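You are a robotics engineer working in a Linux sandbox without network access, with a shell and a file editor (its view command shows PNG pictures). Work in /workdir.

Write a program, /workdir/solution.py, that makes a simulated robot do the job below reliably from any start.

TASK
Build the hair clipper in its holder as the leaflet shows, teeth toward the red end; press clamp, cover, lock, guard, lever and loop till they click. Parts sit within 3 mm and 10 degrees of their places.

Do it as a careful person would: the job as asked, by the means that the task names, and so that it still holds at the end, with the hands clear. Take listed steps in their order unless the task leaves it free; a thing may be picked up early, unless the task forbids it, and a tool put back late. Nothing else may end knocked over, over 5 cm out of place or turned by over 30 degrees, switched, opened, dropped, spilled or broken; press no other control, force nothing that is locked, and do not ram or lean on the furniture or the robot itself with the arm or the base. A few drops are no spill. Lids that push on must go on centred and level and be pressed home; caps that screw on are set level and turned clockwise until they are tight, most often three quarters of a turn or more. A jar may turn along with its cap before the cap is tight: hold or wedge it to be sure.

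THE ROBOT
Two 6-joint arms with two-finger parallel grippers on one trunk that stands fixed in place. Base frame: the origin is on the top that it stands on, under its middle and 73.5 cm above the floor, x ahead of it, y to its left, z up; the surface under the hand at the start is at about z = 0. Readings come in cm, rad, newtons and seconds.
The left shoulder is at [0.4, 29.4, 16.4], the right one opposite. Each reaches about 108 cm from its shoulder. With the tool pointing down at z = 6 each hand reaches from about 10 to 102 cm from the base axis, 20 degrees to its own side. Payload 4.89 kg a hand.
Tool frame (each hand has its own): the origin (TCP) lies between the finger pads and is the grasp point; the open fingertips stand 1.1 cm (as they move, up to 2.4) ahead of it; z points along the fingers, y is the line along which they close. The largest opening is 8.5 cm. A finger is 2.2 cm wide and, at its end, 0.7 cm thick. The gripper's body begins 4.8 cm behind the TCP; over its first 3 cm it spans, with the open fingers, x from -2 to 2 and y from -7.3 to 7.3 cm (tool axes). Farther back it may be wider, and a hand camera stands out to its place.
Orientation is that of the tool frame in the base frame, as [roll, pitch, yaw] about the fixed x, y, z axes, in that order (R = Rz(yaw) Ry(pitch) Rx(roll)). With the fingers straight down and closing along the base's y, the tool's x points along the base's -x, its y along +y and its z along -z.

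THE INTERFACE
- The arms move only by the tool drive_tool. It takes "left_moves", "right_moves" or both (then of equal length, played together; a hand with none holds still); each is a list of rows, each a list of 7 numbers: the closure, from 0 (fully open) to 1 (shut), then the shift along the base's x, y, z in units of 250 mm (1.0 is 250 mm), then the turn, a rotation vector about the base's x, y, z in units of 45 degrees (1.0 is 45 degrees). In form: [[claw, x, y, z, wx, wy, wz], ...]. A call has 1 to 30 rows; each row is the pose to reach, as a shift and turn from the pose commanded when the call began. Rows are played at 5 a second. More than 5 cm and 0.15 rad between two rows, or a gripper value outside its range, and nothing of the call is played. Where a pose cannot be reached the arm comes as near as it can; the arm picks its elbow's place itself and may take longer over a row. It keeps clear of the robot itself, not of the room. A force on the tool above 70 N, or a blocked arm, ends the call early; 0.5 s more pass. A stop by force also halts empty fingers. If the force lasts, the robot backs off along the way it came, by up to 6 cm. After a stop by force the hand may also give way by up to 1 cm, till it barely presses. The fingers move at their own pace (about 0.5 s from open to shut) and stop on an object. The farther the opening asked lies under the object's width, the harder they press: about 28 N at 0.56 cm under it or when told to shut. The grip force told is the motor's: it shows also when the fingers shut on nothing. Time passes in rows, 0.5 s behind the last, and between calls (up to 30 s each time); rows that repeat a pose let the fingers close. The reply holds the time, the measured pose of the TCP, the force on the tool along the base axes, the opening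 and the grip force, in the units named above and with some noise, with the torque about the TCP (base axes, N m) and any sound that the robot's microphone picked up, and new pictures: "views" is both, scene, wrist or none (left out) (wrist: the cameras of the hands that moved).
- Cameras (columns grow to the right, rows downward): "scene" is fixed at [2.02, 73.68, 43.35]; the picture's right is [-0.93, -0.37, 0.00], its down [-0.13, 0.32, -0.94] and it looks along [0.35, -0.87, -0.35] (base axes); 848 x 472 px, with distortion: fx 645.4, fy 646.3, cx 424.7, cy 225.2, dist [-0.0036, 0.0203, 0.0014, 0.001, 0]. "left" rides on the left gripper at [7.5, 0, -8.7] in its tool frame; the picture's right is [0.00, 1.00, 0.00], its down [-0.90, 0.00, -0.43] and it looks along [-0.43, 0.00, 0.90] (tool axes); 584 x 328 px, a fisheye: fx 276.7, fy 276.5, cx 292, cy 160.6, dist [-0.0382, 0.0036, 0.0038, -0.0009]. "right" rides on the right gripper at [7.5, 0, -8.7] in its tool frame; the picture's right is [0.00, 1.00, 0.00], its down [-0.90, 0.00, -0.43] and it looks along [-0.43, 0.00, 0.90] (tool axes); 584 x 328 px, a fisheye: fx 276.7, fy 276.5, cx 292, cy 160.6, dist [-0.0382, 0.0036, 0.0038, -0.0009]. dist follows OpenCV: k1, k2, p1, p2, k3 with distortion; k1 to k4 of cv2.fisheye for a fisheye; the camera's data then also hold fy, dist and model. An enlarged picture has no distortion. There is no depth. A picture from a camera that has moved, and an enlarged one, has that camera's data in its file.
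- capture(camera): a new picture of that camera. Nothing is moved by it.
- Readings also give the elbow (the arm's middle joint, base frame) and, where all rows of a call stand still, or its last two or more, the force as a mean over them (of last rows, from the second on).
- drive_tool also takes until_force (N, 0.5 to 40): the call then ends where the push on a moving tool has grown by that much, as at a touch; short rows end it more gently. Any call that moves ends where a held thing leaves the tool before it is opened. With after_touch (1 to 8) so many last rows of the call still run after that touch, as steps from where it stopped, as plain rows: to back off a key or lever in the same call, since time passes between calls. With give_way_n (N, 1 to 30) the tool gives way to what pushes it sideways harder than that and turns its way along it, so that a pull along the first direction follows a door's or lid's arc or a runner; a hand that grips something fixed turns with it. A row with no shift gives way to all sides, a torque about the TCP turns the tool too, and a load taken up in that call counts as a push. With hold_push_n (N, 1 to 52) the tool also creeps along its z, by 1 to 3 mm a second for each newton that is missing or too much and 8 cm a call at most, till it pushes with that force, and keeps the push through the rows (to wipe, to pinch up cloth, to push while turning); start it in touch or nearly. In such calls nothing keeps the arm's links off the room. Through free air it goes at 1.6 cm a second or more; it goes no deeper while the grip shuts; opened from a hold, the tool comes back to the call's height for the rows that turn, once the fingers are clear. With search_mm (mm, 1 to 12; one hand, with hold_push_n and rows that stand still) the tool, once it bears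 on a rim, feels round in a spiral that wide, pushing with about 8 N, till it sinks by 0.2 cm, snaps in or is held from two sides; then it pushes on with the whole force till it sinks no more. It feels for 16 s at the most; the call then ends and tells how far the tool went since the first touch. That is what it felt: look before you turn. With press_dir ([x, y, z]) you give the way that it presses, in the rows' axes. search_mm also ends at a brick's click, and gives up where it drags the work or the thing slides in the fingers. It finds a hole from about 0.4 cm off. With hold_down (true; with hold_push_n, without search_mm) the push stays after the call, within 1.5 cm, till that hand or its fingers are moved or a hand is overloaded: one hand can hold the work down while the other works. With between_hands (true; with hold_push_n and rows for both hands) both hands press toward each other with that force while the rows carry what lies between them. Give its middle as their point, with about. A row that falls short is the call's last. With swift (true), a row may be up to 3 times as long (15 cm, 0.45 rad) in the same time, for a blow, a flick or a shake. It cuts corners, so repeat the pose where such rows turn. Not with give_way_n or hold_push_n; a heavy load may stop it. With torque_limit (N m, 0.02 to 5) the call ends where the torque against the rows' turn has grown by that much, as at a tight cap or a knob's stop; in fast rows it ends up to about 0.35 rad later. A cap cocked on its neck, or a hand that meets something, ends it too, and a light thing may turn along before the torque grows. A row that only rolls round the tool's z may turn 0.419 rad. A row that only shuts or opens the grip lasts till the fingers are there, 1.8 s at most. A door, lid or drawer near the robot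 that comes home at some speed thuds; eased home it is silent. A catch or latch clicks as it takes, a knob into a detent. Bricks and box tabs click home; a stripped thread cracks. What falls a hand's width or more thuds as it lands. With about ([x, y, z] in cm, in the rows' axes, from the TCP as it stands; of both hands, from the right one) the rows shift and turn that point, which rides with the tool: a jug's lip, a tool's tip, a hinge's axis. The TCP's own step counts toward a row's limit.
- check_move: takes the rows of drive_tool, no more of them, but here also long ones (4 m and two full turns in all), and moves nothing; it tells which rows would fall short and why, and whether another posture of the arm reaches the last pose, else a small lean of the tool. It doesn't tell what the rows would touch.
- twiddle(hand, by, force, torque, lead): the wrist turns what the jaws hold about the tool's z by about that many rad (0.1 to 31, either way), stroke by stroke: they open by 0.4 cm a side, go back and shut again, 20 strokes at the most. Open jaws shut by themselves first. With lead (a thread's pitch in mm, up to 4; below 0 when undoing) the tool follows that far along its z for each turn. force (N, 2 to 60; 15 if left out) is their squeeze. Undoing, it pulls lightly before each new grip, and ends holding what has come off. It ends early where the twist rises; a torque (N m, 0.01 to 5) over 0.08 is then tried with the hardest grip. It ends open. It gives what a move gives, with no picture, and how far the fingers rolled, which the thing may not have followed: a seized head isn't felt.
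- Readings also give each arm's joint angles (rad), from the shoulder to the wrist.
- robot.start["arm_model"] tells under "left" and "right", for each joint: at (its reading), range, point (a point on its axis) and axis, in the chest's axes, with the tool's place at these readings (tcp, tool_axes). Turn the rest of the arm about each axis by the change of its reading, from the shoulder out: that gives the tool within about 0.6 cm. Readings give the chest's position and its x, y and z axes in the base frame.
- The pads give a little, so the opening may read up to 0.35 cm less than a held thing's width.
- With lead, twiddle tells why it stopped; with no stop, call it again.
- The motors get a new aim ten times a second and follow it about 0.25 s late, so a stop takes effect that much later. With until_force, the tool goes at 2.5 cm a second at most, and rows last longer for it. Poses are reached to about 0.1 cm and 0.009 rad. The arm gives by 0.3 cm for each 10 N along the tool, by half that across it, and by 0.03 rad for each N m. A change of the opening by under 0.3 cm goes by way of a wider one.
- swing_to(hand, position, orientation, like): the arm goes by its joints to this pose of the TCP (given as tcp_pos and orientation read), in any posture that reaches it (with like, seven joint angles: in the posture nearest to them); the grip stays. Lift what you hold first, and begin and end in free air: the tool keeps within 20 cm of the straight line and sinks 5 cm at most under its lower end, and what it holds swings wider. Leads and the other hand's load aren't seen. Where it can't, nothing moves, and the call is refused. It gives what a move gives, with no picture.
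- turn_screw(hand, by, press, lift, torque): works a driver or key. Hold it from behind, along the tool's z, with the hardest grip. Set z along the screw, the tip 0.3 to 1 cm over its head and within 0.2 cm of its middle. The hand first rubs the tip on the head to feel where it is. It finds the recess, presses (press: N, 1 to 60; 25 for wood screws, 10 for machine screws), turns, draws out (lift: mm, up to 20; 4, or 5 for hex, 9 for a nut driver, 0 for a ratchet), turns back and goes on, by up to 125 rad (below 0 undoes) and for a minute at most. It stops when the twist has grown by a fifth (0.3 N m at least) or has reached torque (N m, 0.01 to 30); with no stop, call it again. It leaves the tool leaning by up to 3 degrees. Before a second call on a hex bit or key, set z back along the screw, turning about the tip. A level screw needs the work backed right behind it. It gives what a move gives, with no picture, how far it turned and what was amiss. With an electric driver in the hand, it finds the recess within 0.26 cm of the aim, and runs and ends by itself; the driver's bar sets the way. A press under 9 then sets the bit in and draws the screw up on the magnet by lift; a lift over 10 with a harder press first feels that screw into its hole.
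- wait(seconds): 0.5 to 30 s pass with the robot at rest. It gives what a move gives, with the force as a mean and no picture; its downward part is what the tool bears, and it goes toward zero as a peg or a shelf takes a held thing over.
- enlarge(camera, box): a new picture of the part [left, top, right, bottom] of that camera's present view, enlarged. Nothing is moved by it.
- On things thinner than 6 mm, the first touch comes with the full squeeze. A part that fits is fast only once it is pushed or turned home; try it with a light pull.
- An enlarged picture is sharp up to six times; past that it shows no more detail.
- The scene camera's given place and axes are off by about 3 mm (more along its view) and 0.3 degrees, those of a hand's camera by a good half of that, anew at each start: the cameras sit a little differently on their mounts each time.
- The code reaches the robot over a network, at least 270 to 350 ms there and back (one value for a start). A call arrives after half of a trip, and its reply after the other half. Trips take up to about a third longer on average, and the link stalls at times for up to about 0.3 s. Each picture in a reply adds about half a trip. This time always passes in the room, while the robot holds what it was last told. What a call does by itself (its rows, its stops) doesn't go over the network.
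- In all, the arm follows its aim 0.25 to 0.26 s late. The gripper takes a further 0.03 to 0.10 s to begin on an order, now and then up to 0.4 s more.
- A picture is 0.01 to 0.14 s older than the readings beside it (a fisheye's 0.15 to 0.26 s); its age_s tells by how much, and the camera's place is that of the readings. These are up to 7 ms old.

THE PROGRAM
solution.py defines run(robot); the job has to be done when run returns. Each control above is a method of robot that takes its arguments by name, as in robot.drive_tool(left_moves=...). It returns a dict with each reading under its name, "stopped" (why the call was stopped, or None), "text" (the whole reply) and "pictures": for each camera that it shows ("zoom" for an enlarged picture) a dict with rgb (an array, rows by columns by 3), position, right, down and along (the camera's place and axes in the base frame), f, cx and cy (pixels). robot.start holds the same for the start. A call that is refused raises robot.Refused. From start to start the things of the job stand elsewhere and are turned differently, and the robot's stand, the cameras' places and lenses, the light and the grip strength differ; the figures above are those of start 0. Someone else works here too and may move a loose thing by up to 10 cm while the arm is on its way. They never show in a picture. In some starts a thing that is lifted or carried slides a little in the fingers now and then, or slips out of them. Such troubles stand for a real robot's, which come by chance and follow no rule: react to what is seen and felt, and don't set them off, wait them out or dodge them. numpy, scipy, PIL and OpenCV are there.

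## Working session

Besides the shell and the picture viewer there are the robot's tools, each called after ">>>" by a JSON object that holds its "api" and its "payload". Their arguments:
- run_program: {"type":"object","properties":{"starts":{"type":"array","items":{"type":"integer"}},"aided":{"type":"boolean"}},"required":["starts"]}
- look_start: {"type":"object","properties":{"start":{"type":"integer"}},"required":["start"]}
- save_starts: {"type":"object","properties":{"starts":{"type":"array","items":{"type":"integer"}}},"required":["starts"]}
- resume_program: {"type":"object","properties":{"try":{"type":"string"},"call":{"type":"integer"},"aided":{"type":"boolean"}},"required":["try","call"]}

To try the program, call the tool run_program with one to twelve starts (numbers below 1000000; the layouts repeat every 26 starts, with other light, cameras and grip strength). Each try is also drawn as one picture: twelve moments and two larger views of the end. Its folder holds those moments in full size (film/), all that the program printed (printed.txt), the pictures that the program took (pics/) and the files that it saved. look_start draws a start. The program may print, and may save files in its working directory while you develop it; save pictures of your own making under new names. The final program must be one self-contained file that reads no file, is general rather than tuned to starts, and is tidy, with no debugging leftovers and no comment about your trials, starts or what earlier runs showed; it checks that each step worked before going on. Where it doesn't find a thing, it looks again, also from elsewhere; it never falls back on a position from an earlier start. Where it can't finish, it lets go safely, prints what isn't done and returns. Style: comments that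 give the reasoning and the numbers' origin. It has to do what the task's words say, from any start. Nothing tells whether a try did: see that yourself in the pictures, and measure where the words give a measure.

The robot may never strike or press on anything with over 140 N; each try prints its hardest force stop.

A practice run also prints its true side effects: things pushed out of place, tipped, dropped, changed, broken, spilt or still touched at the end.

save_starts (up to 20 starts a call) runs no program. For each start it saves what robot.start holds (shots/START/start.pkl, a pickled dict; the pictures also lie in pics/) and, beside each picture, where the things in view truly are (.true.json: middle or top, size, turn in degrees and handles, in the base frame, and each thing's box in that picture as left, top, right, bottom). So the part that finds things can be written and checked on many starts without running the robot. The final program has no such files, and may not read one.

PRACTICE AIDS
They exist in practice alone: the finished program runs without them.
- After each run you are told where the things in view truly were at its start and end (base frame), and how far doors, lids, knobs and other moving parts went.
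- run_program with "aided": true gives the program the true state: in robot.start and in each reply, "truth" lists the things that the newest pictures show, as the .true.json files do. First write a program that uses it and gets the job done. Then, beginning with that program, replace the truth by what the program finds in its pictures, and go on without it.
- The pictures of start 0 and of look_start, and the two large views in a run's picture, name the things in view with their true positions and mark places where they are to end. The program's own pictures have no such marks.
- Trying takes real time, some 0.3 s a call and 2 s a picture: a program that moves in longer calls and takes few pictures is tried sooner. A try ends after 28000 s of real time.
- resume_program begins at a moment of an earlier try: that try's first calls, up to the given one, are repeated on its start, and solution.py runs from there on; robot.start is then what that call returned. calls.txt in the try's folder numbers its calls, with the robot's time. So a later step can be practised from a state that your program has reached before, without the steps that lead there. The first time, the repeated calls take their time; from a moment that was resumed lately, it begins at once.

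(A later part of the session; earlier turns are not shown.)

```bash
cd /workdir && cat src/80_job.py
```

```text
# ---------------------------------------------------------------- the job

SQUEEZE = 0.8           # the fingers are asked this far under the part's width, for their full force
GIVE = 0.03             # cm by which the arm gives for each newton
HOME = 0.13             # a part that is felt to stop higher than this over its seat is not on it
AROUND = np.array([(0, 0), (1, 0), (-1, 0), (0, 1), (0, -1)])
LEAFLET_CORNERS = np.array([(x, y, z) for x in (-LEAFLET_HALF_WIDTH, LEAFLET_HALF_WIDTH) for y, z in LEAFLET_SECTION])


class Failed(Exception):
    """A step did not work."""


def camera_over(point, yaw, distance):
    """The upright hand's pose that has the point in the middle of its camera's picture."""
    camera = pose(yaw=yaw) @ CAMERA
    return pose(*(point - camera[:3, 2] * distance - camera[:3, 3]), yaw)


def spiral(count, step, phase):
    """Points spread evenly from the middle outward, as the seeds of a sunflower."""
    turns = 2.4 * np.arange(count) + phase
    return step * np.sqrt(np.arange(count))[:, None] * np.c_[np.cos(turns), np.sin(turns)]


class Job:
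    def __init__(self, robot):
        self.robot = robot
        self.arms = [Arm(robot, "left"), Arm(robot, "right")]
        self.room = Room(self.arms)
        self.parts = leaflet_steps()
        self.holder = holder_shape()
        self.holder_at = None
        self.shell_in_holder = SHELL_IN_HOLDER
        self.built = []
        self.lying = {}     # where the parts on the table were last seen
        self.lost_at = {}   # where a part that is missing was last known to be
        self.missed = []    # (part, point): where a close look did not find it
        self.rest = {}      # where thin parts have lain, and so where their rest stands
        self.holds = []     # the ways to take the part whose turn it is
        self.hold = None    # that of them by which it is in the hand
        self.before = None  # an arm and its views of the holder from before that part
        self.pinched = []   # the hand poses by which it has been tried to take that part off the holder

    def seat_of(self, part):
        return self.holder_at @ self.shell_in_holder @ part.seat

    def travel(self, goal, heights=HEIGHTS, **options):
        """By the shortest free way; where the robot finds its own body in that, by a higher one."""
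        load = None if self.hold is None else apply(self.hold.held, self.hold.part.box)
        way = self.room.route(self.arm, goal, load, heights)
        try:
            self.arm.go(*way, step=4.0 if load is None else 3.0, **options)
        except OutOfReach:
            if len(heights) < 3 or len(way) == 1:
                raise
            self.travel(goal, heights[2:], **options)

    def use(self, arm):
        """One arm works while the other rests."""
        if arm is not self.arm:
            self.travel(self.room.rest_pose(self.arm))
            self.arm = arm

    # ------------------------------------------------------------ looking round

    def survey(self):
        """Each arm in turn looks over its half of the table and learns how its camera sits."""
        for arm in self.arms:
            arm.go(pose(z=max(0, 34 - arm.pose[2, 3])) @ arm.pose)      # well over the leaflets, 26.5 cm high
        wide, found = [], []
        for arm in self.arms[::-1]:
            self.use(arm)
            for x, y in ((30, 25), (26, 8), (34, 15)):
                self.travel(pose(x, y * arm.side, 50))
                wide.append(arm.look())
                self.room.leaflets = find_leaflets(wide)
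                if self.holder_at is None:
                    self.holder_at = find_holder(wide[-1], self.holder)
                if self.room.leaflets and self.holder_at is not None:
                    break
            else:
                raise Failed("the holder or the leaflet is not to be seen")
            self.room.right = find_right_edge(wide[0], self.arms[1].base)
            self.room.front = apply(self.room.leaflets[0], LEAFLET_CORNERS)[:, 0].max()
            found += self.sweep(self.parts)
            self.calibrate()
        share_out(found, self.lying)

    def sweep(self, parts):
        """Sightings on this arm's half of the table: from outside and from inside, to see round the arm's base."""
        side, found = self.arm.side, []
        for hand, y in ((pose(25, 8 * side, 50, 90 * side), 14), (pose(34, 42.2 * side + 3.7, 50, -90 * side), 34)):
            self.travel(hand)
            for x in (15, 48):
                found += self.sight(np.array([x, y * side, 0.0]), 22, parts)
        return found

    def sight(self, point, radius, parts):
        view = self.arm.look_at(point, radius)
        balls = np.vstack([arm.balls(arm.pose, arm.opening)[6:] for arm in self.arms] + [PEDESTAL])
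        solids = [(LEAFLET_CORNERS, T) for T in self.room.leaflets] + [(self.holder.hull, self.holder_at)]
        found = sightings(view, free_table(view, self.room, balls, solids), parts)

        def doubts(part, T):
            return sum(part is missed and np.linalg.norm(apply(T, part.shape.middle) - point) < 3
                       for missed, point in self.missed)
        return [(merit * 0.7 ** doubts(part, T), part, T) for merit, part, T in found]

    def search(self, part):
        """Looks round where the part was last known to be, and then over the whole table."""
        if sum(missed is part for missed, _ in self.missed) > 6:
            raise Failed("it is not to be found where a hand can get at it")
        self.arm.opening = OPEN
        if part in self.lost_at:
            x, y = self.lost_at.pop(part)
            over = [pose(x, y, 34, yaw) @ pose(-back) for back in (6, 14) for yaw in (0, 45, -45, 90, -90, 135, -135)]
            with suppress(Stopped):     # to look, any pose near there and ahead of the trunk will do
                self.travel(max(over, key=lambda T: (T[0, 3] > 8, self.room.ease(self.arm, T))))
            share_out([s for s in self.sight(np.array([x, y, 0]), 15, [part]) if s[0] > 0.4], self.lying)
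        if part not in self.lying:
            found = []
            for arm in sorted(self.arms, key=lambda arm: arm is not self.arm):
                self.use(arm)
                found += self.sweep(self.parts[len(self.built):])
            self.lying = {}
            share_out(found, self.lying)
        if part not in self.lying:
            raise Failed("it is nowhere to be seen")

    def holder_views(self):
        """The holder from over either end."""
        arm, middle, views = self.arm, apply(self.holder_at, [0, 0, 4]), []
        arm.opening = OPEN
        # Along the picture's long side; the fingers are toward the leaflet, and the camera is away from it.
        yaw = wrap(yaw_of(self.holder_at) + 90, 180)
        for shift in (13 * arm.side, -13 * arm.side):
            self.travel(pose(*middle[:2], 34, yaw) @ pose(-3, shift))
            views.append(arm.look_at(middle, 14))
        return views

    def calibrate(self):
        """Finds how the camera sits on its mount, and the holder's exact place, from four sides of the holder."""
        arm, views = self.arm, []
        arm.opening = OPEN
        sides = [(camera_over(apply(self.holder_at, [x, 0, 2]), yaw_of(self.holder_at) + turn, distance), x, distance)
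                 for x, turn, distance in ((0, 90, 26), (6, 0, 18), (-6, 180, 18), (0, -90, 26))]
        for T, x, distance in sorted(sides, key=lambda side: arm.wrist(side[0]) * arm.side):
            point = apply(self.holder_at, [x, 0, 2])
            options = [camera_over(point, yaw_of(T) + turn, distance + more)
                       for more in (0, 8) for turn in (0, 25, -25)]
            self.travel(max(options, key=lambda T: self.room.ease(arm, T)))
            view = arm.look_at(point, distance / 2)
            views.append((view, view.camera, place_of(view, self.holder, self.holder_at, 1.5, (-2, 0, 2))[0]))
        # The mount is off by about 0.15 cm and 3 mrad; the holder stands level on the table.
        spread, u = np.array([0.2, 0.2, 0.3, 0.005, 0.005, 0.005, 0.5, 0.5, 0.03, 0, 0, 0.02]), np.zeros(12)
        start = views[0][2]

        def misfit(u):
            misses = []
            for (view, camera, _), (points, pixels, normals, _) in zip(views, seen):
                view.camera = camera @ twist(u[:6])
                miss = view.project(apply(start @ twist(u[6:]), points)) - pixels
                misses.append((miss * normals).sum(1) / view.scale(start[:3, 3]))
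            return np.concatenate(misses)
        for first, reach, tolerance in ((True, 0.1, 0.2), (False, 0.1, 0.04), (False, 0.08, 0.03)):
            seen = []
            for view, camera, alone in views:
                view.camera = camera @ twist(u[:6])
                seen.append(matches(view, self.holder, alone if first else start @ twist(u[6:]), reach))
            u = settle(misfit, np.concatenate([s[3] for s in seen]), u, spread, tolerance)
        arm.mount, self.holder_at = arm.mount @ twist(u[:6]), start @ twist(u[6:])

    # ------------------------------------------------------------ picking up

    def boxes_around(self, part):
        boxes = [(T, other.low, other.high) for other, T in self.lying.items() if other is not part]
        boxes += [(T, other.low - [0, 0, REST_HEIGHT], other.high * [1, 1, 0]) for other, T in self.rest.items()
                  if not (other is part and part in self.lying and on_the_rest(part, self.lying[part]))]
        boxes.append((self.holder_at, (-11.5, -4.5, 0), (11.5, 4.5, 1.2)))
        return boxes + [(self.holder_at, (-11.5, -3.5, 0), (10.5, 3, BUILT_HEIGHT))]

    def choose(self, part):
        """The best hold that the robot, too, finds in reach; its arm is then the one at work."""
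        place, boxes = self.lying[part], self.boxes_around(part)
        while hold := best_hold(self.holds, place, self.room, boxes, self.seat_of(part), self.arm):
            self.use(hold.arm)
            self.arm.opening, (look, *rest) = hold.opening, hold.approach(place)
            with suppress(Stopped):
                if self.arm.can_reach(*self.room.route(self.arm, look), *rest):
                    return hold
            self.holds = [other for other in self.holds if other.key != hold.key]
        self.holds = holds_of(part, self.arms)
        self.lose(part, doubt=True)
        return None

    def lose(self, part, doubt):
        """The part is to be sought anew. doubt: what was taken for it may be something else."""
        middle = apply(self.lying.pop(part), part.shape.middle)
        self.lost_at[part] = middle[:2]
        if doubt:
            self.missed.append((part, middle))

    def back_off(self):
        """Leaves a spot on the table or the holder along the fingers, with their opening as it is."""
        if self.arm.aim[2, 3] < BUILT_HEIGHT + 2.5:
            self.arm.go(self.arm.aim @ pose(z=8), step=3.0)

    def pick(self, part):
        """One try at taking the part from the table. A hold that has failed counts as worse from then on."""
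        self.back_off()
        if part not in self.lying:
            if part.fallen and self.take_off_holder(part):
                return
            self.search(part)
        hold = self.choose(part)
        if hold is None:
            return
        with suppress(Stopped):
            self.arm.opening = min(OPEN, hold.width + 3)
            self.travel(hold.approach(self.lying[part])[0])
            looker = self.arm
            again = self.recognise(part) and self.choose(part)
            if not again or self.arm is not looker:     # each arm goes by what its own camera sees
                return
            hold = again
            if self.grasp(part, hold):
                return
        for other in self.holds:
            other.cost += 12 * (other.key == hold.key) + 5 * (other.direct and hold.direct)
        if part.fallen and part in self.lying:
            self.lose(part, doubt=False)

    def take_off_holder(self, part):
        """Tells whether the part has fallen onto the holder, and if so tries once to take it from there."""
        arm, before = self.before
        self.use(arm)
        section = perched(before, self.holder_views(), self.holder_at)
        if section is None or len(self.pinched) > 7:
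            return False
        solids = [(self.holder, self.holder_at)] + [(other.shape, self.seat_of(other)) for other in self.built]
        boxes = self.boxes_around(part)[:-2]

        def cost(pinch):
            tried = sum(abs(wrap(yaw_of(pinch.at) - yaw_of(T), 180)) < 20 for T in self.pinched)
            return pinch.cost + 3 * tried + pinch.trouble(pinch.at, self.room, boxes)
        pinch = min(pinches_of(part, arm, section, solids), key=cost)
        if cost(pinch) == np.inf:
            return False
        self.pinched.append(pinch.at)
        arm.opening, above = pinch.opening, pose(z=3) @ pinch.at
        self.travel(pose(z=2) @ above, until_force=8)
        arm.go(above, until_force=5)
        arm.trim(above, 0.07)
        self.close_on(pinch, pinch.at)
        return True

    def recognise(self, part):
        """Looks at where the part was last seen, and notes where it lies now."""
        view = self.arm.look_at(apply(self.lying[part], part.shape.middle), part.shape.reach + 2)
        T, quality = recognised(view, part, self.lying[part])
        if quality > part.enough:
            self.lying[part] = T
        else:
            self.lose(part, doubt=True)
        return part in self.lying

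    def close_view(self, part, T):
        return self.arm.look_at(apply(T, part.shape.middle), min(7, part.shape.reach + 1))

    def grasp(self, part, hold):
        """Down to just over the part, a last look, further down and close; tells whether the part is held."""
        arm, shape, T = self.arm, part.shape, self.lying[part]
        self.travel(hold.approach(T)[1], until_force=8)
        T, quality = fit(self.close_view(part, T), shape, T, [0.2, 0.2, 0, 0, 0, 0.05], about=shape.pivot(T))
        if quality < part.enough:
            return False
        _, _, above, hand = hold.approach(T)
        arm.go(above)
        arm.trim(above, 0.07)
        if not self.close_on(hold, hand):
            return False
        if on_the_rest(part, self.lying.pop(part)):
            self.rest[part] = T
        part.taken_from.append(apply(T, shape.middle))
        # The pads have centred and squared it; it still lies at its level.
        moved = arm.pose @ inv(hand)
        T = pose(*apply(moved, T[:3, 3])[:2], T[2, 3], yaw_of(moved)) @ pose(*-T[:3, 3]) @ T @ hold.turn
        view = self.close_view(part, T)
        T, _ = fit(view, shape, T, [0.1, 0.1, 0, 0, 0, 0.02], about=shape.pivot(T))
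        hold.held, hold.imprint = inv(arm.pose) @ T, imprint(view, shape, T)
        return True

    def close_on(self, hold, hand):
        """Feels its way down to the hand pose and closes the fingers; tells whether they have the part."""
        arm, opening = self.arm, self.arm.opening
        arm.advance(hand[:3, 3] - arm.pose[:3, 3], 5, 0.4)
        if np.linalg.norm(hand[:3, 3] - arm.pose[:3, 3]) < 0.4:
            arm.trim(hand, 0.06, 4)
            arm.fingers(hold.width - SQUEEZE)
            if self.holding(hold):
                self.hold, hold.snaps_before = hold, arm.heard.count("snap")
                return True
            arm.fingers(opening)
        return False

    def holding(self, hold):
        return hold.width - 0.35 < self.arm.width < hold.widest + 0.35

    def let_go(self, spare):
        self.arm.fingers(self.hold.widest + spare)
        self.hold = None

    def in_fingers(self, view):
        """Notes where the part is in the hand now; tells whether it is still fit to be built in."""
        hold, hand = self.hold, self.arm.pose
        about = hand @ pose(*apply(hold.held, hold.part.shape.middle))
        # It has stayed, slid down or along, or turned about the closing line. One picture can't tell a mix of these
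        # from none, and as highlights wander, each has to fit better by a margin.
        guesses = [(pose(), [0.03, 0.03, 0, 0, 0, 0.005], 0)]
        guesses += [(pose(z=-z), [0.015, 0.03, 0.15, 0, 0, 0.005], 0.12) for z in (0.25, 0.5, 0.75, 1)]
        guesses += [(pose(x), [0.15, 0.03, 0, 0, 0, 0.005], 0.15) for x in (-0.3, 0.3)]
        guesses += [(pitch(turn), [0.05, 0.03, 0.05, 0, 0.1, 0.005], 0.22) for turn in (-24, -12, 12, 24)]
        held, best = hold.held, 0.35
        for move, spread, margin in guesses:
            T, quality = fit(view, hold.imprint, about @ move @ inv(about) @ hand @ held, spread, about=about @ move)
            if quality - margin > best:
                hold.held, best = inv(hand) @ T, quality - margin
        return best > 0.35 and abs(hold.held[0, 2]) < 0.1

    def free_spots(self, hand, resting, choosy):
        """Spots for the held part, the nearest first. choosy: only those where the best next hold is easy, and
        away from where the part has been taken from, as it may have been out of reach there."""
        arm, hold, part = self.arm, self.hold, self.hold.part
        boxes, seat, load = self.boxes_around(part), self.seat_of(part), apply(hold.held, part.box)
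        following = [other for other in self.holds if can_lean(other.hand(resting))]
        least = min((other.cost for other in following), default=0)
        following = [other for other in following if other.cost < least + 8]
        spots = [(np.hypot(*(arm.pose[:2, 3] - (x, y))) + abs(turn) / 30, pose(x, y, 0, yaw_of(arm.pose) + turn))
                 for x in range(14, 53, 3) for y in range(-33, 34, 3) for turn in range(-135, 181, 45)]
        for _, spot in sorted(spots, key=lambda spot: spot[0]):
            if choosy and min(np.hypot(*(spot[:2, 3] - point[:2])) for point in part.taken_from) < 6:
                continue
            balls = np.c_[apply(spot @ resting, part.box), np.full(len(part.box), 3.0 if choosy else 1.5)]
            if any(gap_to_box(balls, *box) < 0 for box in boxes) or hold.trouble(spot @ hand, self.room, boxes) > 3:
                continue
            if choosy and all(other.trouble_at(spot @ resting, self.room, boxes, seat) > 1 for other in following):
                continue
            with suppress(Stopped):
                if arm.can_reach(*self.room.route(arm, pose(z=2) @ spot @ hand, load), spot @ hand):
                    yield spot

    def move_aside(self):
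        """Sets the held part down on a free spot, as near to upright as the hand can lean."""
        arm, hold, part = self.arm, self.hold, self.hold.part
        self.back_off()
        self.holds = holds_of(part, self.arms)
        for leans, choosy in ((LEANS, True), (LEANS, False), ((0, 0), False)):
            hand, resting = hold.setting_down(leans)
            spot = next(self.free_spots(hand, resting, choosy), None)
            if spot is not None:
                break
        else:
            raise Failed("there is no free spot to set it down")
        self.travel(pose(z=2) @ spot @ hand)
        arm.advance([0, 0, -2.3 - 2 * hold.slack], 3)
        if not upright(arm.pose @ hold.held) or arm.pose[2, 3] > hand[2, 3] + 0.5:
            part.fallen = True
        self.let_go(SPARE_OPENING)
        self.lying[part] = spot @ resting

    # ------------------------------------------------------------ building in

    def site(self, view, built, hiders=()):
        """Where this picture has the holder and the shell. Taken from the same picture as the part in the hand,
        what is left of the camera's error drops out between them."""
        shell = self.parts[0]
        hiders = list(hiders) + [(part.shape, self.seat_of(part)) for part in built[1:]]
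        in_holder = [(shell.shape, self.seat_of(shell))] if built else []
        H, _ = fit(view, self.holder, self.holder_at, [0.05, 0.05, 0, 0, 0, 0.003], hiders + in_holder)
        S = H @ self.shell_in_holder
        if built:
            # It has 0.1 cm of play. Its parallel edges invite a fit that is off by a wall's thickness, so any
            # other than the one from where it was last seen has to be clearly better.
            centred = H @ SHELL_IN_HOLDER
            starts = [(S, 0)] + [(centred @ pose(x, y), 0.05) for x, y in 0.1 * AROUND]
            fits = [(*fit(view, shell.shape, T, [0.05, 0.05, 0, 0, 0, 0.005], hiders), margin) for T, margin in starts]
            fits = [(T, share - margin) for T, share, margin in fits
                    if np.linalg.norm((T - centred)[:2, 3]) < 0.17 and (share > 0.42 or not margin)]
            S, _ = max(fits, key=lambda f: f[1], default=(centred, 0))
        return H, S

    def site_view(self, part, point):
        return self.arm.look_at(point, 6.5 if part.shape.reach > 5 else 4.5)

    def seat_seen(self, view, part):
        hiders = [(part.shape, self.arm.pose @ self.hold.held)]
        _, S = self.site(view, self.built, hiders)
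        if part.name == "guard":
            # It clips onto the steel plate, which has some play on its pins.
            plate, lock = self.built[-2:]
            hiders.append((lock.shape, S @ lock.seat))
            S = fit(view, plate.shape, S @ plate.seat, [0.05, 0.1, 0, 0, 0, 0.02], hiders)[0] @ inv(plate.seat)
        return S @ part.seat

    def lower(self, part, goal):
        """Brings the hand down to the goal; tells whether the part is home."""
        arm = self.arm

        def gap():
            return arm.pose[2, 3] - goal[2, 3] - part.drop

        def clicked():
            return arm.heard.count("snap") > self.hold.snaps_before

        def entered(x, y):
            above = pose(x, y, part.entry + 0.3) @ goal
            arm.go(above)
            arm.trim(above)
            if part.on_tab:
                arm.advance([0, 0, -0.75], 2, 0.06)
                return gap() < part.entry - 0.3 or clicked()
            arm.advance([0, 0, -part.entry - 0.6], 5 if part.clicks else 3)
            return gap() < HOME or clicked()

        # Feeling round takes 8 N, too much for a tab: there the hole is sought by light touches.
        tries = spiral(9, 0.05, 2.0 * self.hold.misses) if part.on_tab else np.zeros((2, 2))
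        if not any(entered(x, y) for x, y in tries):
            if part.on_tab:
                return False
            arm.feel_round()
        if not part.clicks:
            return gap() < HOME
        # At some 24 N the parts begin to slide in the fingers, and the guard levers the lock off.
        for force in (9, 14):
            if not clicked() and gap() > -0.4:
                arm.advance([0, 0, -gap() - 0.2 - GIVE * force], force, 0.1)
        if not clicked():
            # Where the push has tipped the clipper, the catch may take as it comes level again.
            arm.go(pose(z=max(0.3, gap() + 0.3)) @ goal, step=0.15)
            if clicked():
                arm.go(goal, step=0.15)
        return clicked()

    def insert(self, part):
        """One try at putting the held part on its seat and letting go; tells whether it is there."""
        arm, hold, hover = self.arm, self.hold, pose(z=5 if part.on_tab else part.entry + 1.5)
        self.travel(hover @ self.seat_of(part) @ inv(hold.held))
        if not self.holding(hold):
            raise Slipped(f"the {part.name} is no longer in the hand")
        view = self.site_view(part, apply(arm.pose @ hold.held, part.shape.middle) - [0, 0, hover[2, 3] / 2.5])
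        hold.direct = self.in_fingers(view)
        if not (hold.direct and self.lower(part, self.seat_seen(view, part) @ inv(hold.held))):
            return False
        hand = arm.pose
        self.let_go(0.6)
        arm.go(pose(z=2) @ arm.aim)
        arm.opening = OPEN
        arm.go(pose(z=2.5) @ arm.aim)
        if part.clicks or self.seated(part):
            self.built.append(part)
            return True
        # It lies askew where it was let go: it is taken out, and taken anew from the table.
        arm.opening, hold.direct = hold.width + 0.6, False
        arm.go(pose(z=2) @ hand)
        if not self.close_on(hold, hand):
            raise Slipped(f"the {part.name} is not where it was let go")
        return False

    def seated(self, part):
        """Whether a part that has no click is on its seat: no other pose may fit the picture better."""
        shape, view = part.shape, self.site_view(part, apply(self.seat_of(part), part.shape.middle))
        H, S = self.site(view, self.built + [part])
        T, quality = fit(view, shape, S @ part.seat, [0.15, 0.15, 0, 0.02, 0.02, 0.05])
        for roll, tilt in ((0, 0), (0.2, 0), (-0.2, 0), (0, 0.2), (0, -0.2)):
            about = shape.pivot(T) @ twist([0, 0, 0.3 if roll or tilt else part.entry, roll, tilt, 0])
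            U, better = fit(view, shape, about @ inv(shape.pivot(T)) @ T, [0.2, 0.2, 0.05, 0.05, 0.05, 0.05],
                            about=about)
            if quality < 0.3 or better > quality + 0.1 and apart(shape, U, T) > 0.3:
                return False
        self.shell_in_holder = inv(H) @ S
        return True

    def press_again(self):
        """After the sound of a catch that opens: presses the catches of the head home again, with shut fingertips."""
        arm = self.arm
        for _ in range(3):
            if "pop" not in self.arms[0].heard + self.arms[1].heard:
                return
            self.arms[0].heard = self.arms[1].heard = ""
            for part in [part for part in self.built if part.name in ("cover", "lock", "guard")]:
                top = apply(self.seat_of(part), [min(0, part.grip[0][0, 3]), 0, part.high[2]])
                arm.opening = 0
                self.travel(pose(*top, yaw_of(arm.aim)) @ pose(z=tip_depth(0) + 1))
                arm.advance([0, 0, -1.6], 9, 0.1)
        raise Failed("a catch keeps opening")

    def build_in(self, part):
        self.holds, self.before, self.pinched = holds_of(part, self.arms), (self.arm, self.holder_views()), []
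        for _ in range(30):
            try:
                if self.hold is None:
                    self.pick(part)
                elif not self.hold.direct or self.hold.misses == 3:
                    self.move_aside()
                else:
                    self.hold.misses += 1
                    if self.insert(part):
                        return
            except Slipped:
                self.hold, part.fallen = None, True
                self.lost_at[part] = self.arm.pose[:2, 3]
            except Stopped:
                pass    # the next round goes on from where the hand has got to
        raise Failed("it would not go in")

    def run(self):
        troubles = (Failed, Stopped, self.robot.Refused)
        try:
            self.survey()
            for part in self.parts[len(self.built):]:
                self.build_in(part)
                self.press_again()
        except troubles as trouble:
            print(f"Stopped: {trouble}. Not built in:", ", ".join(part.name for part in self.parts[len(self.built):]))
        if self.hold is not None:
            with suppress(*troubles):
                self.move_aside()
        with suppress(*troubles):
            self.back_off()
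            self.travel(self.room.rest_pose(self.arm))


def run(robot):
    Job(robot).run()
```

```bash
cd /workdir && cat src/00_head.py src/25_parts.py src/60_holds.py
```

```text
"""Builds the hair clipper in its holder, in the order of the leaflet.

Lengths are cm, angles degrees unless a name says otherwise. Each thing has a frame of its
own with z up from its foot and x toward the teeth of the finished clipper. The hand's frame
is the tool's turned upright: y along the closing line, z up, the camera on its -x side.
"""
from contextlib import suppress

import cv2
import numpy as np
from scipy.spatial import ConvexHull
from scipy.spatial.transform import Rotation


SHELL_IN_HOLDER = pose(-1.26, 0, 3.0)
REST_HEIGHT = 1.4       # the thin parts lie on a ribbed rest


class Part:
    """A part and how it is handled.

    seat: its place in the shell.
    grip: where the fingertips end on it, and what they span there.
    cross: the same for a second grip, to move it out of a tight spot.
    entry: how far over its seat it first meets anything.
    drop: how far over its seat it is let go, where the fingertips would meet the rim first.
    fold: in how many turns it looks the same.
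    on_tab: its pin stands on a tab beside the shell, where a few newtons tip the clipper.
    rolls: by how many quarter turns it can have tumbled and be told from upright, and be stood up again.
    """

    def __init__(self, name, shape, seat, grip, cross, entry, drop=0.0, fold=1, clicks=False, on_rest=False,
                 on_tab=False, rolls=0):
        self.name, self.shape, self.seat, self.grip, self.cross = name, shape, seat, grip, cross
        self.entry, self.drop, self.fold, self.clicks, self.on_rest = entry, drop, fold, clicks, on_rest
        self.on_tab, self.rolls = on_tab, rolls
        self.low, self.high = shape.hull.min(0), shape.hull.max(0)
        self.box = self.low + (self.high - self.low) * np.array(list(np.ndindex(5, 2, 2))) / [4, 1, 1]
        # The share of its edges that counts as seeing it. Chance finds fewer of a large part's, and so does a true
        # fit, as the large ones are dark on dark.
        self.enough = min(0.42, 0.25 + 0.35 / shape.reach)
        self.fallen = False     # once it has, it may lie any way up
        self.taken_from = []

    def stances(self):
        standing = self.shape.stance(pose())
        stances = [standing, pose(z=REST_HEIGHT) @ standing] if self.on_rest else [standing]
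        if self.fallen and self.rolls:
            stances += [T for T in self.shape.tumbled() if self.rolls == 2 or T[2, 2] > -0.7]
        return stances


def leaflet_steps():
    """The parts in the leaflet's order."""
    return [
        # Between the holder's side stops and clear of the lever's tab.
        Part("shell", shell_shape(), pose(), (pose(1.2, 0, 0.55), 4.5), (pose(-2, 0, 0.3), 4.5), 0.9),
        # The fingers stand ahead of the board's posts and over the ribs.
        Part("slider", slider_shape(), pose(0.65, 0, 0.38), (pose(0.75, 0, 0.62), 1.2), (pose(0, 0, 0.2), 1.2), 0.35,
             fold=4, rolls=1),
        # Held by its two tall components: it is too thin to be pinched off a table.
        Part("board", board_shape(), pose(0.65, 0, 1.47), (pose(0.7, 0.06, 0.3), 2.28),
             (pose(0.875, -0.4, 0.3, 90), 0.73), 0.75, on_rest=True),
        Part("motor", motor_shape(), pose(3.75, 0, 0.38), (pose(0, 0, 1.0), 2.38), (pose(0.2, 0, 0.3, 90), 3.18), 0.7,
             drop=0.23, rolls=1),
        Part("battery", battery_shape(), pose(-3.65, 0, 0.38), (pose(0.3, 0, 1.05), 2.6), (pose(0, 0, 0.3, 90), 4.8),
             0.9, drop=0.2, rolls=2),
        Part("clamp", clamp_shape(), pose(3.75, 0, 1.0), (pose(0, 0, 0.85), 3.15), (pose(0, 0, 0.5, 90), 1.2), 1.2,
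             fold=2, clicks=True, rolls=2),
        Part("cover", cover_shape(), pose(0, 0, 1.6), (pose(-0.5, 0, 0.3), 4.55), (pose(-2, 0, 0.2), 4.55), 1.0,
             clicks=True),
        Part("block", pinned_shape(-0.9, 1.6, 1.7, 0.9), pose(7.05, 0, 1.6), (pose(0.35, 0, 0.2), 3.4),
             (pose(0.35, 0, 0.15, 90), 2.5), 1.9, rolls=1),
        Part("gold plate", pinned_shape(-0.8, 2.3, 2.0, 0.24, 0.5), pose(7.05, 0, 2.5), (pose(0.6, 0, -0.2), 4.0),
             (pose(1.0, 0, -0.12, 90), 3.6), 1.0, on_rest=True),
        Part("steel plate", pinned_shape(-1.0, 2.7, 2.3, 0.3, 0.5), pose(7.05, 0, 2.75), (pose(0.7, 0, -0.2), 4.6),
             (pose(1.1, 0, -0.12, 90), 4.2), 0.75, on_rest=True),
        Part("lock", lock_shape(), pose(7.05, 0, 3.05), (pose(0.25, 0, 0.25), 3.4), (pose(0, 0, 0.15, 90), 1.4), 0.45,
             fold=2, clicks=True, rolls=2),
        Part("guard", guard_shape(), pose(9.74, 0, 2.43), (pose(-0.6, 0, 0.15), 5.28), (pose(0, 0, 0.2, 90), 3.5), 0.65,
             clicks=True, rolls=2),
        # Held by its ends and at the fingers' very edge, so that they pass the ribs on the cover's side.
        Part("lever", lever_shape(), pose(4.45, -3.05, 1.21), (pose(-1.4, -0.75, 0.2, 90), 4.0),
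             (pose(-1.6, -0.1, 0.15), 0.6), 0.75, clicks=True, on_tab=True, rolls=2),
        # Held by the large ring: beside the small one the fingers would meet the shell.
        Part("loop", loop_shape(), pose(-8.0, 0, 1.21), (pose(-1.435, 0, 0.15), 1.98), (pose(-0.92, 0, 0.15, 90), 3.0),
             0.75, clicks=True, on_tab=True, rolls=1),
    ]


def hand_shape(width):
    """The fingers and their links, as far as they hide things from the hand's camera."""
    s, tip = Shape(1.0), -tip_depth(width)
    for side in (1, -1):
        s.box(-1.2, 1.2, side * (width / 2 - 0.02), side * (width / 2 + 0.85), tip - 0.05, tip + 4)
        s.box(-0.9, 0.9, side * width / 2, side * (width / 2 + 1.5), tip + 1.2, tip + 4, edges="")
        s.box(-2.0, 2.0, side * (width / 2 - 0.1), side * (width / 2 + 3.6), tip + 3.6, 8, edges="")
    s.box(-2.0, 2.0, -7, 7, 4.6, 8, edges="")
    return s.finish()


# ---------------------------------------------------------------- choosing a hold

SPARE_OPENING = 1.2     # the fingers come down this much wider than the part
LOOK_HEIGHT = 10.0      # over the grip: from there the camera has the part near the middle of its picture
LEANS = (-30, 60)       # how far the hand can lean at the table, toward its camera and away from it
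FINGER_WIDTH = 2.2


def fingertips(hand, width):
    """The two ends of the line on which the fingertips end."""
    return apply(hand, [(x, 0, -tip_depth(width)) for x in (-FINGER_WIDTH / 2, FINGER_WIDTH / 2)])


def can_lean(hand):
    """Whether a hand at the table can stand like this, give or take the stance of a part that lies on a bevel."""
    lean = np.degrees(np.arctan2(-hand[2, 0], hand[2, 2]))
    return abs(hand[2, 1]) < 0.3 and LEANS[0] - 8 < lean < LEANS[1] + 8


class Hold:
    """A way to take a part. turn: by how much it is taken as turned, where that looks the same. lean: of the hand
    against the part's own z. skew: of the fingers against the part's sides; they square it as they close. Only
    the part's own grip with no lean or skew is direct: with any other the part is first moved to a better spot,
    and stood upright on the way."""

    def __init__(self, part, arm, turn, crosswise, flip, lean, skew):
        self.part, self.arm, self.turn = part, arm, pose(yaw=turn)
        tips, self.width = part.cross if crosswise else part.grip
        # The hand leans about the part's middle, so that the pads cover it from any side.
        middle = pose(*tips[:2, 3], part.shape.middle[2], yaw_of(tips) + flip + skew)
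        self.tips = middle @ pitch(lean) @ pose(z=tips[2, 3] - middle[2, 3])
        self.widest = (self.width + FINGER_WIDTH * np.sin(np.radians(abs(skew)))) / np.cos(np.radians(skew))
        self.opening = self.widest + SPARE_OPENING
        self.key = (arm.name, crosswise, (turn + flip + skew) % 360, lean)
        self.direct = not (crosswise or lean or skew)
        # Unflipped, the camera looks from the tail, with most of the shell in sight.
        self.cost = int(flip > 0) if self.direct else \
            20 + crosswise + abs(lean) / 5 + abs(lean - np.clip(lean, *LEANS)) + abs(skew) / 2
        self.held = self.imprint = None     # once taken: the part's pose in the hand, and how it looks there
        self.slack = 0                      # by how much it may hang higher than that
        self.misses = self.snaps_before = 0

    def hand(self, place):
        """The hand for the part at place. The fingertips may brush the table (3 N), or they ride up over a plate."""
        hand = place @ self.turn @ self.tips @ pose(z=tip_depth(self.width))
        return pose(z=max(0, -0.12 - fingertips(hand, self.width)[:, 2].min())) @ hand

    def approach(self, place):
        """The hand's way in: where it looks from, where it looks again, just over the part, and at it."""
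        hand = self.hand(place)
        top = apply(place, self.part.shape.hull)[:, 2].max()
        above = pose(z=top + 0.3 - fingertips(hand, self.width)[:, 2].min()) @ hand
        return hand @ pose(z=LOOK_HEIGHT), above @ pose(z=1.2), above, hand

    def trouble(self, hand, room, boxes):
        """What counts against this hand pose, from 0 up; infinite where it can't be. boxes: what stands around."""
        if not can_lean(hand):
            return np.inf
        way = [hand @ pose(z=z) for z in (0, 5, LOOK_HEIGHT)]
        to_room, to_robot = np.min([room.clearance(self.arm, T, self.opening) for T in way], axis=0)
        # The robot's balls are up to 3 cm too large, and it tells itself what it can't reach: worth asking, at last.
        if to_room < 0 or to_robot < -3:
            return np.inf
        balls = np.vstack([self.arm.balls(T, self.opening)[:-4] for T in way])
        crowded = min((gap_to_box(balls, *box) for box in boxes), default=1.0)
        return 2 * max(0, 2 - min(to_room, to_robot)) + 25 * (to_robot < 0) + 60 * max(0, 0.3 - crowded)

    def trouble_at(self, place, room, boxes, seat):
        """The same for taking the part from its place, and to its seat."""
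        trouble = self.trouble(self.hand(place), room, boxes)
        if self.direct and trouble < np.inf:
            at_seat = room.clearance(self.arm, self.hand(seat @ inv(self.turn)), self.opening).min()
            trouble += 2 * max(0, 2 - at_seat) if at_seat > 0 else np.inf
        return trouble

    def setting_down(self, leans):
        """The hand that has the held part on the table, as near to upright as these leans allow, and the stance
        that the part then takes. From up to 30 degrees off, it tips onto its foot by itself."""
        stance, upright_at = self.part.shape.stance, np.degrees(np.arctan2(-self.held[0, 2], self.held[2, 2]))
        wanted = (wrap(upright_at + turn) for turn in (0, 90, -90, 180))
        resting_at = next((lean for lean in wanted if leans[0] - 31 < lean < leans[1] + 31), upright_at)
        hand = stance(pitch(np.clip(resting_at, *leans)) @ self.held) @ inv(self.held)
        hand = pose(z=max(0, -fingertips(hand, self.width)[:, 2].min())) @ hand
        return hand, stance(pitch(resting_at) @ self.held)


def on_the_rest(part, place):
    return part.on_rest and upright(place) and place[2, 3] > REST_HEIGHT / 2


def holds_of(part, arms):
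    return [Hold(part, arm, 360 * k // part.fold, crosswise, flip, lean, skew)
            for arm in arms for k in range(part.fold) for crosswise in (False, True) for flip in (0, 180)
            for lean in range(-165, 181, 15) for skew in (0, 22, -22)]


def best_hold(holds, place, room, boxes, seat, arm_at_work):
    best, least = None, np.inf
    for hold in sorted(holds, key=lambda hold: hold.cost + 2 * (hold.arm is not arm_at_work)):
        cost = hold.cost + 2 * (hold.arm is not arm_at_work)
        if cost < least:
            cost += hold.trouble_at(place, room, boxes, seat)
            if cost < least:
                best, least = hold, cost
    return best
```

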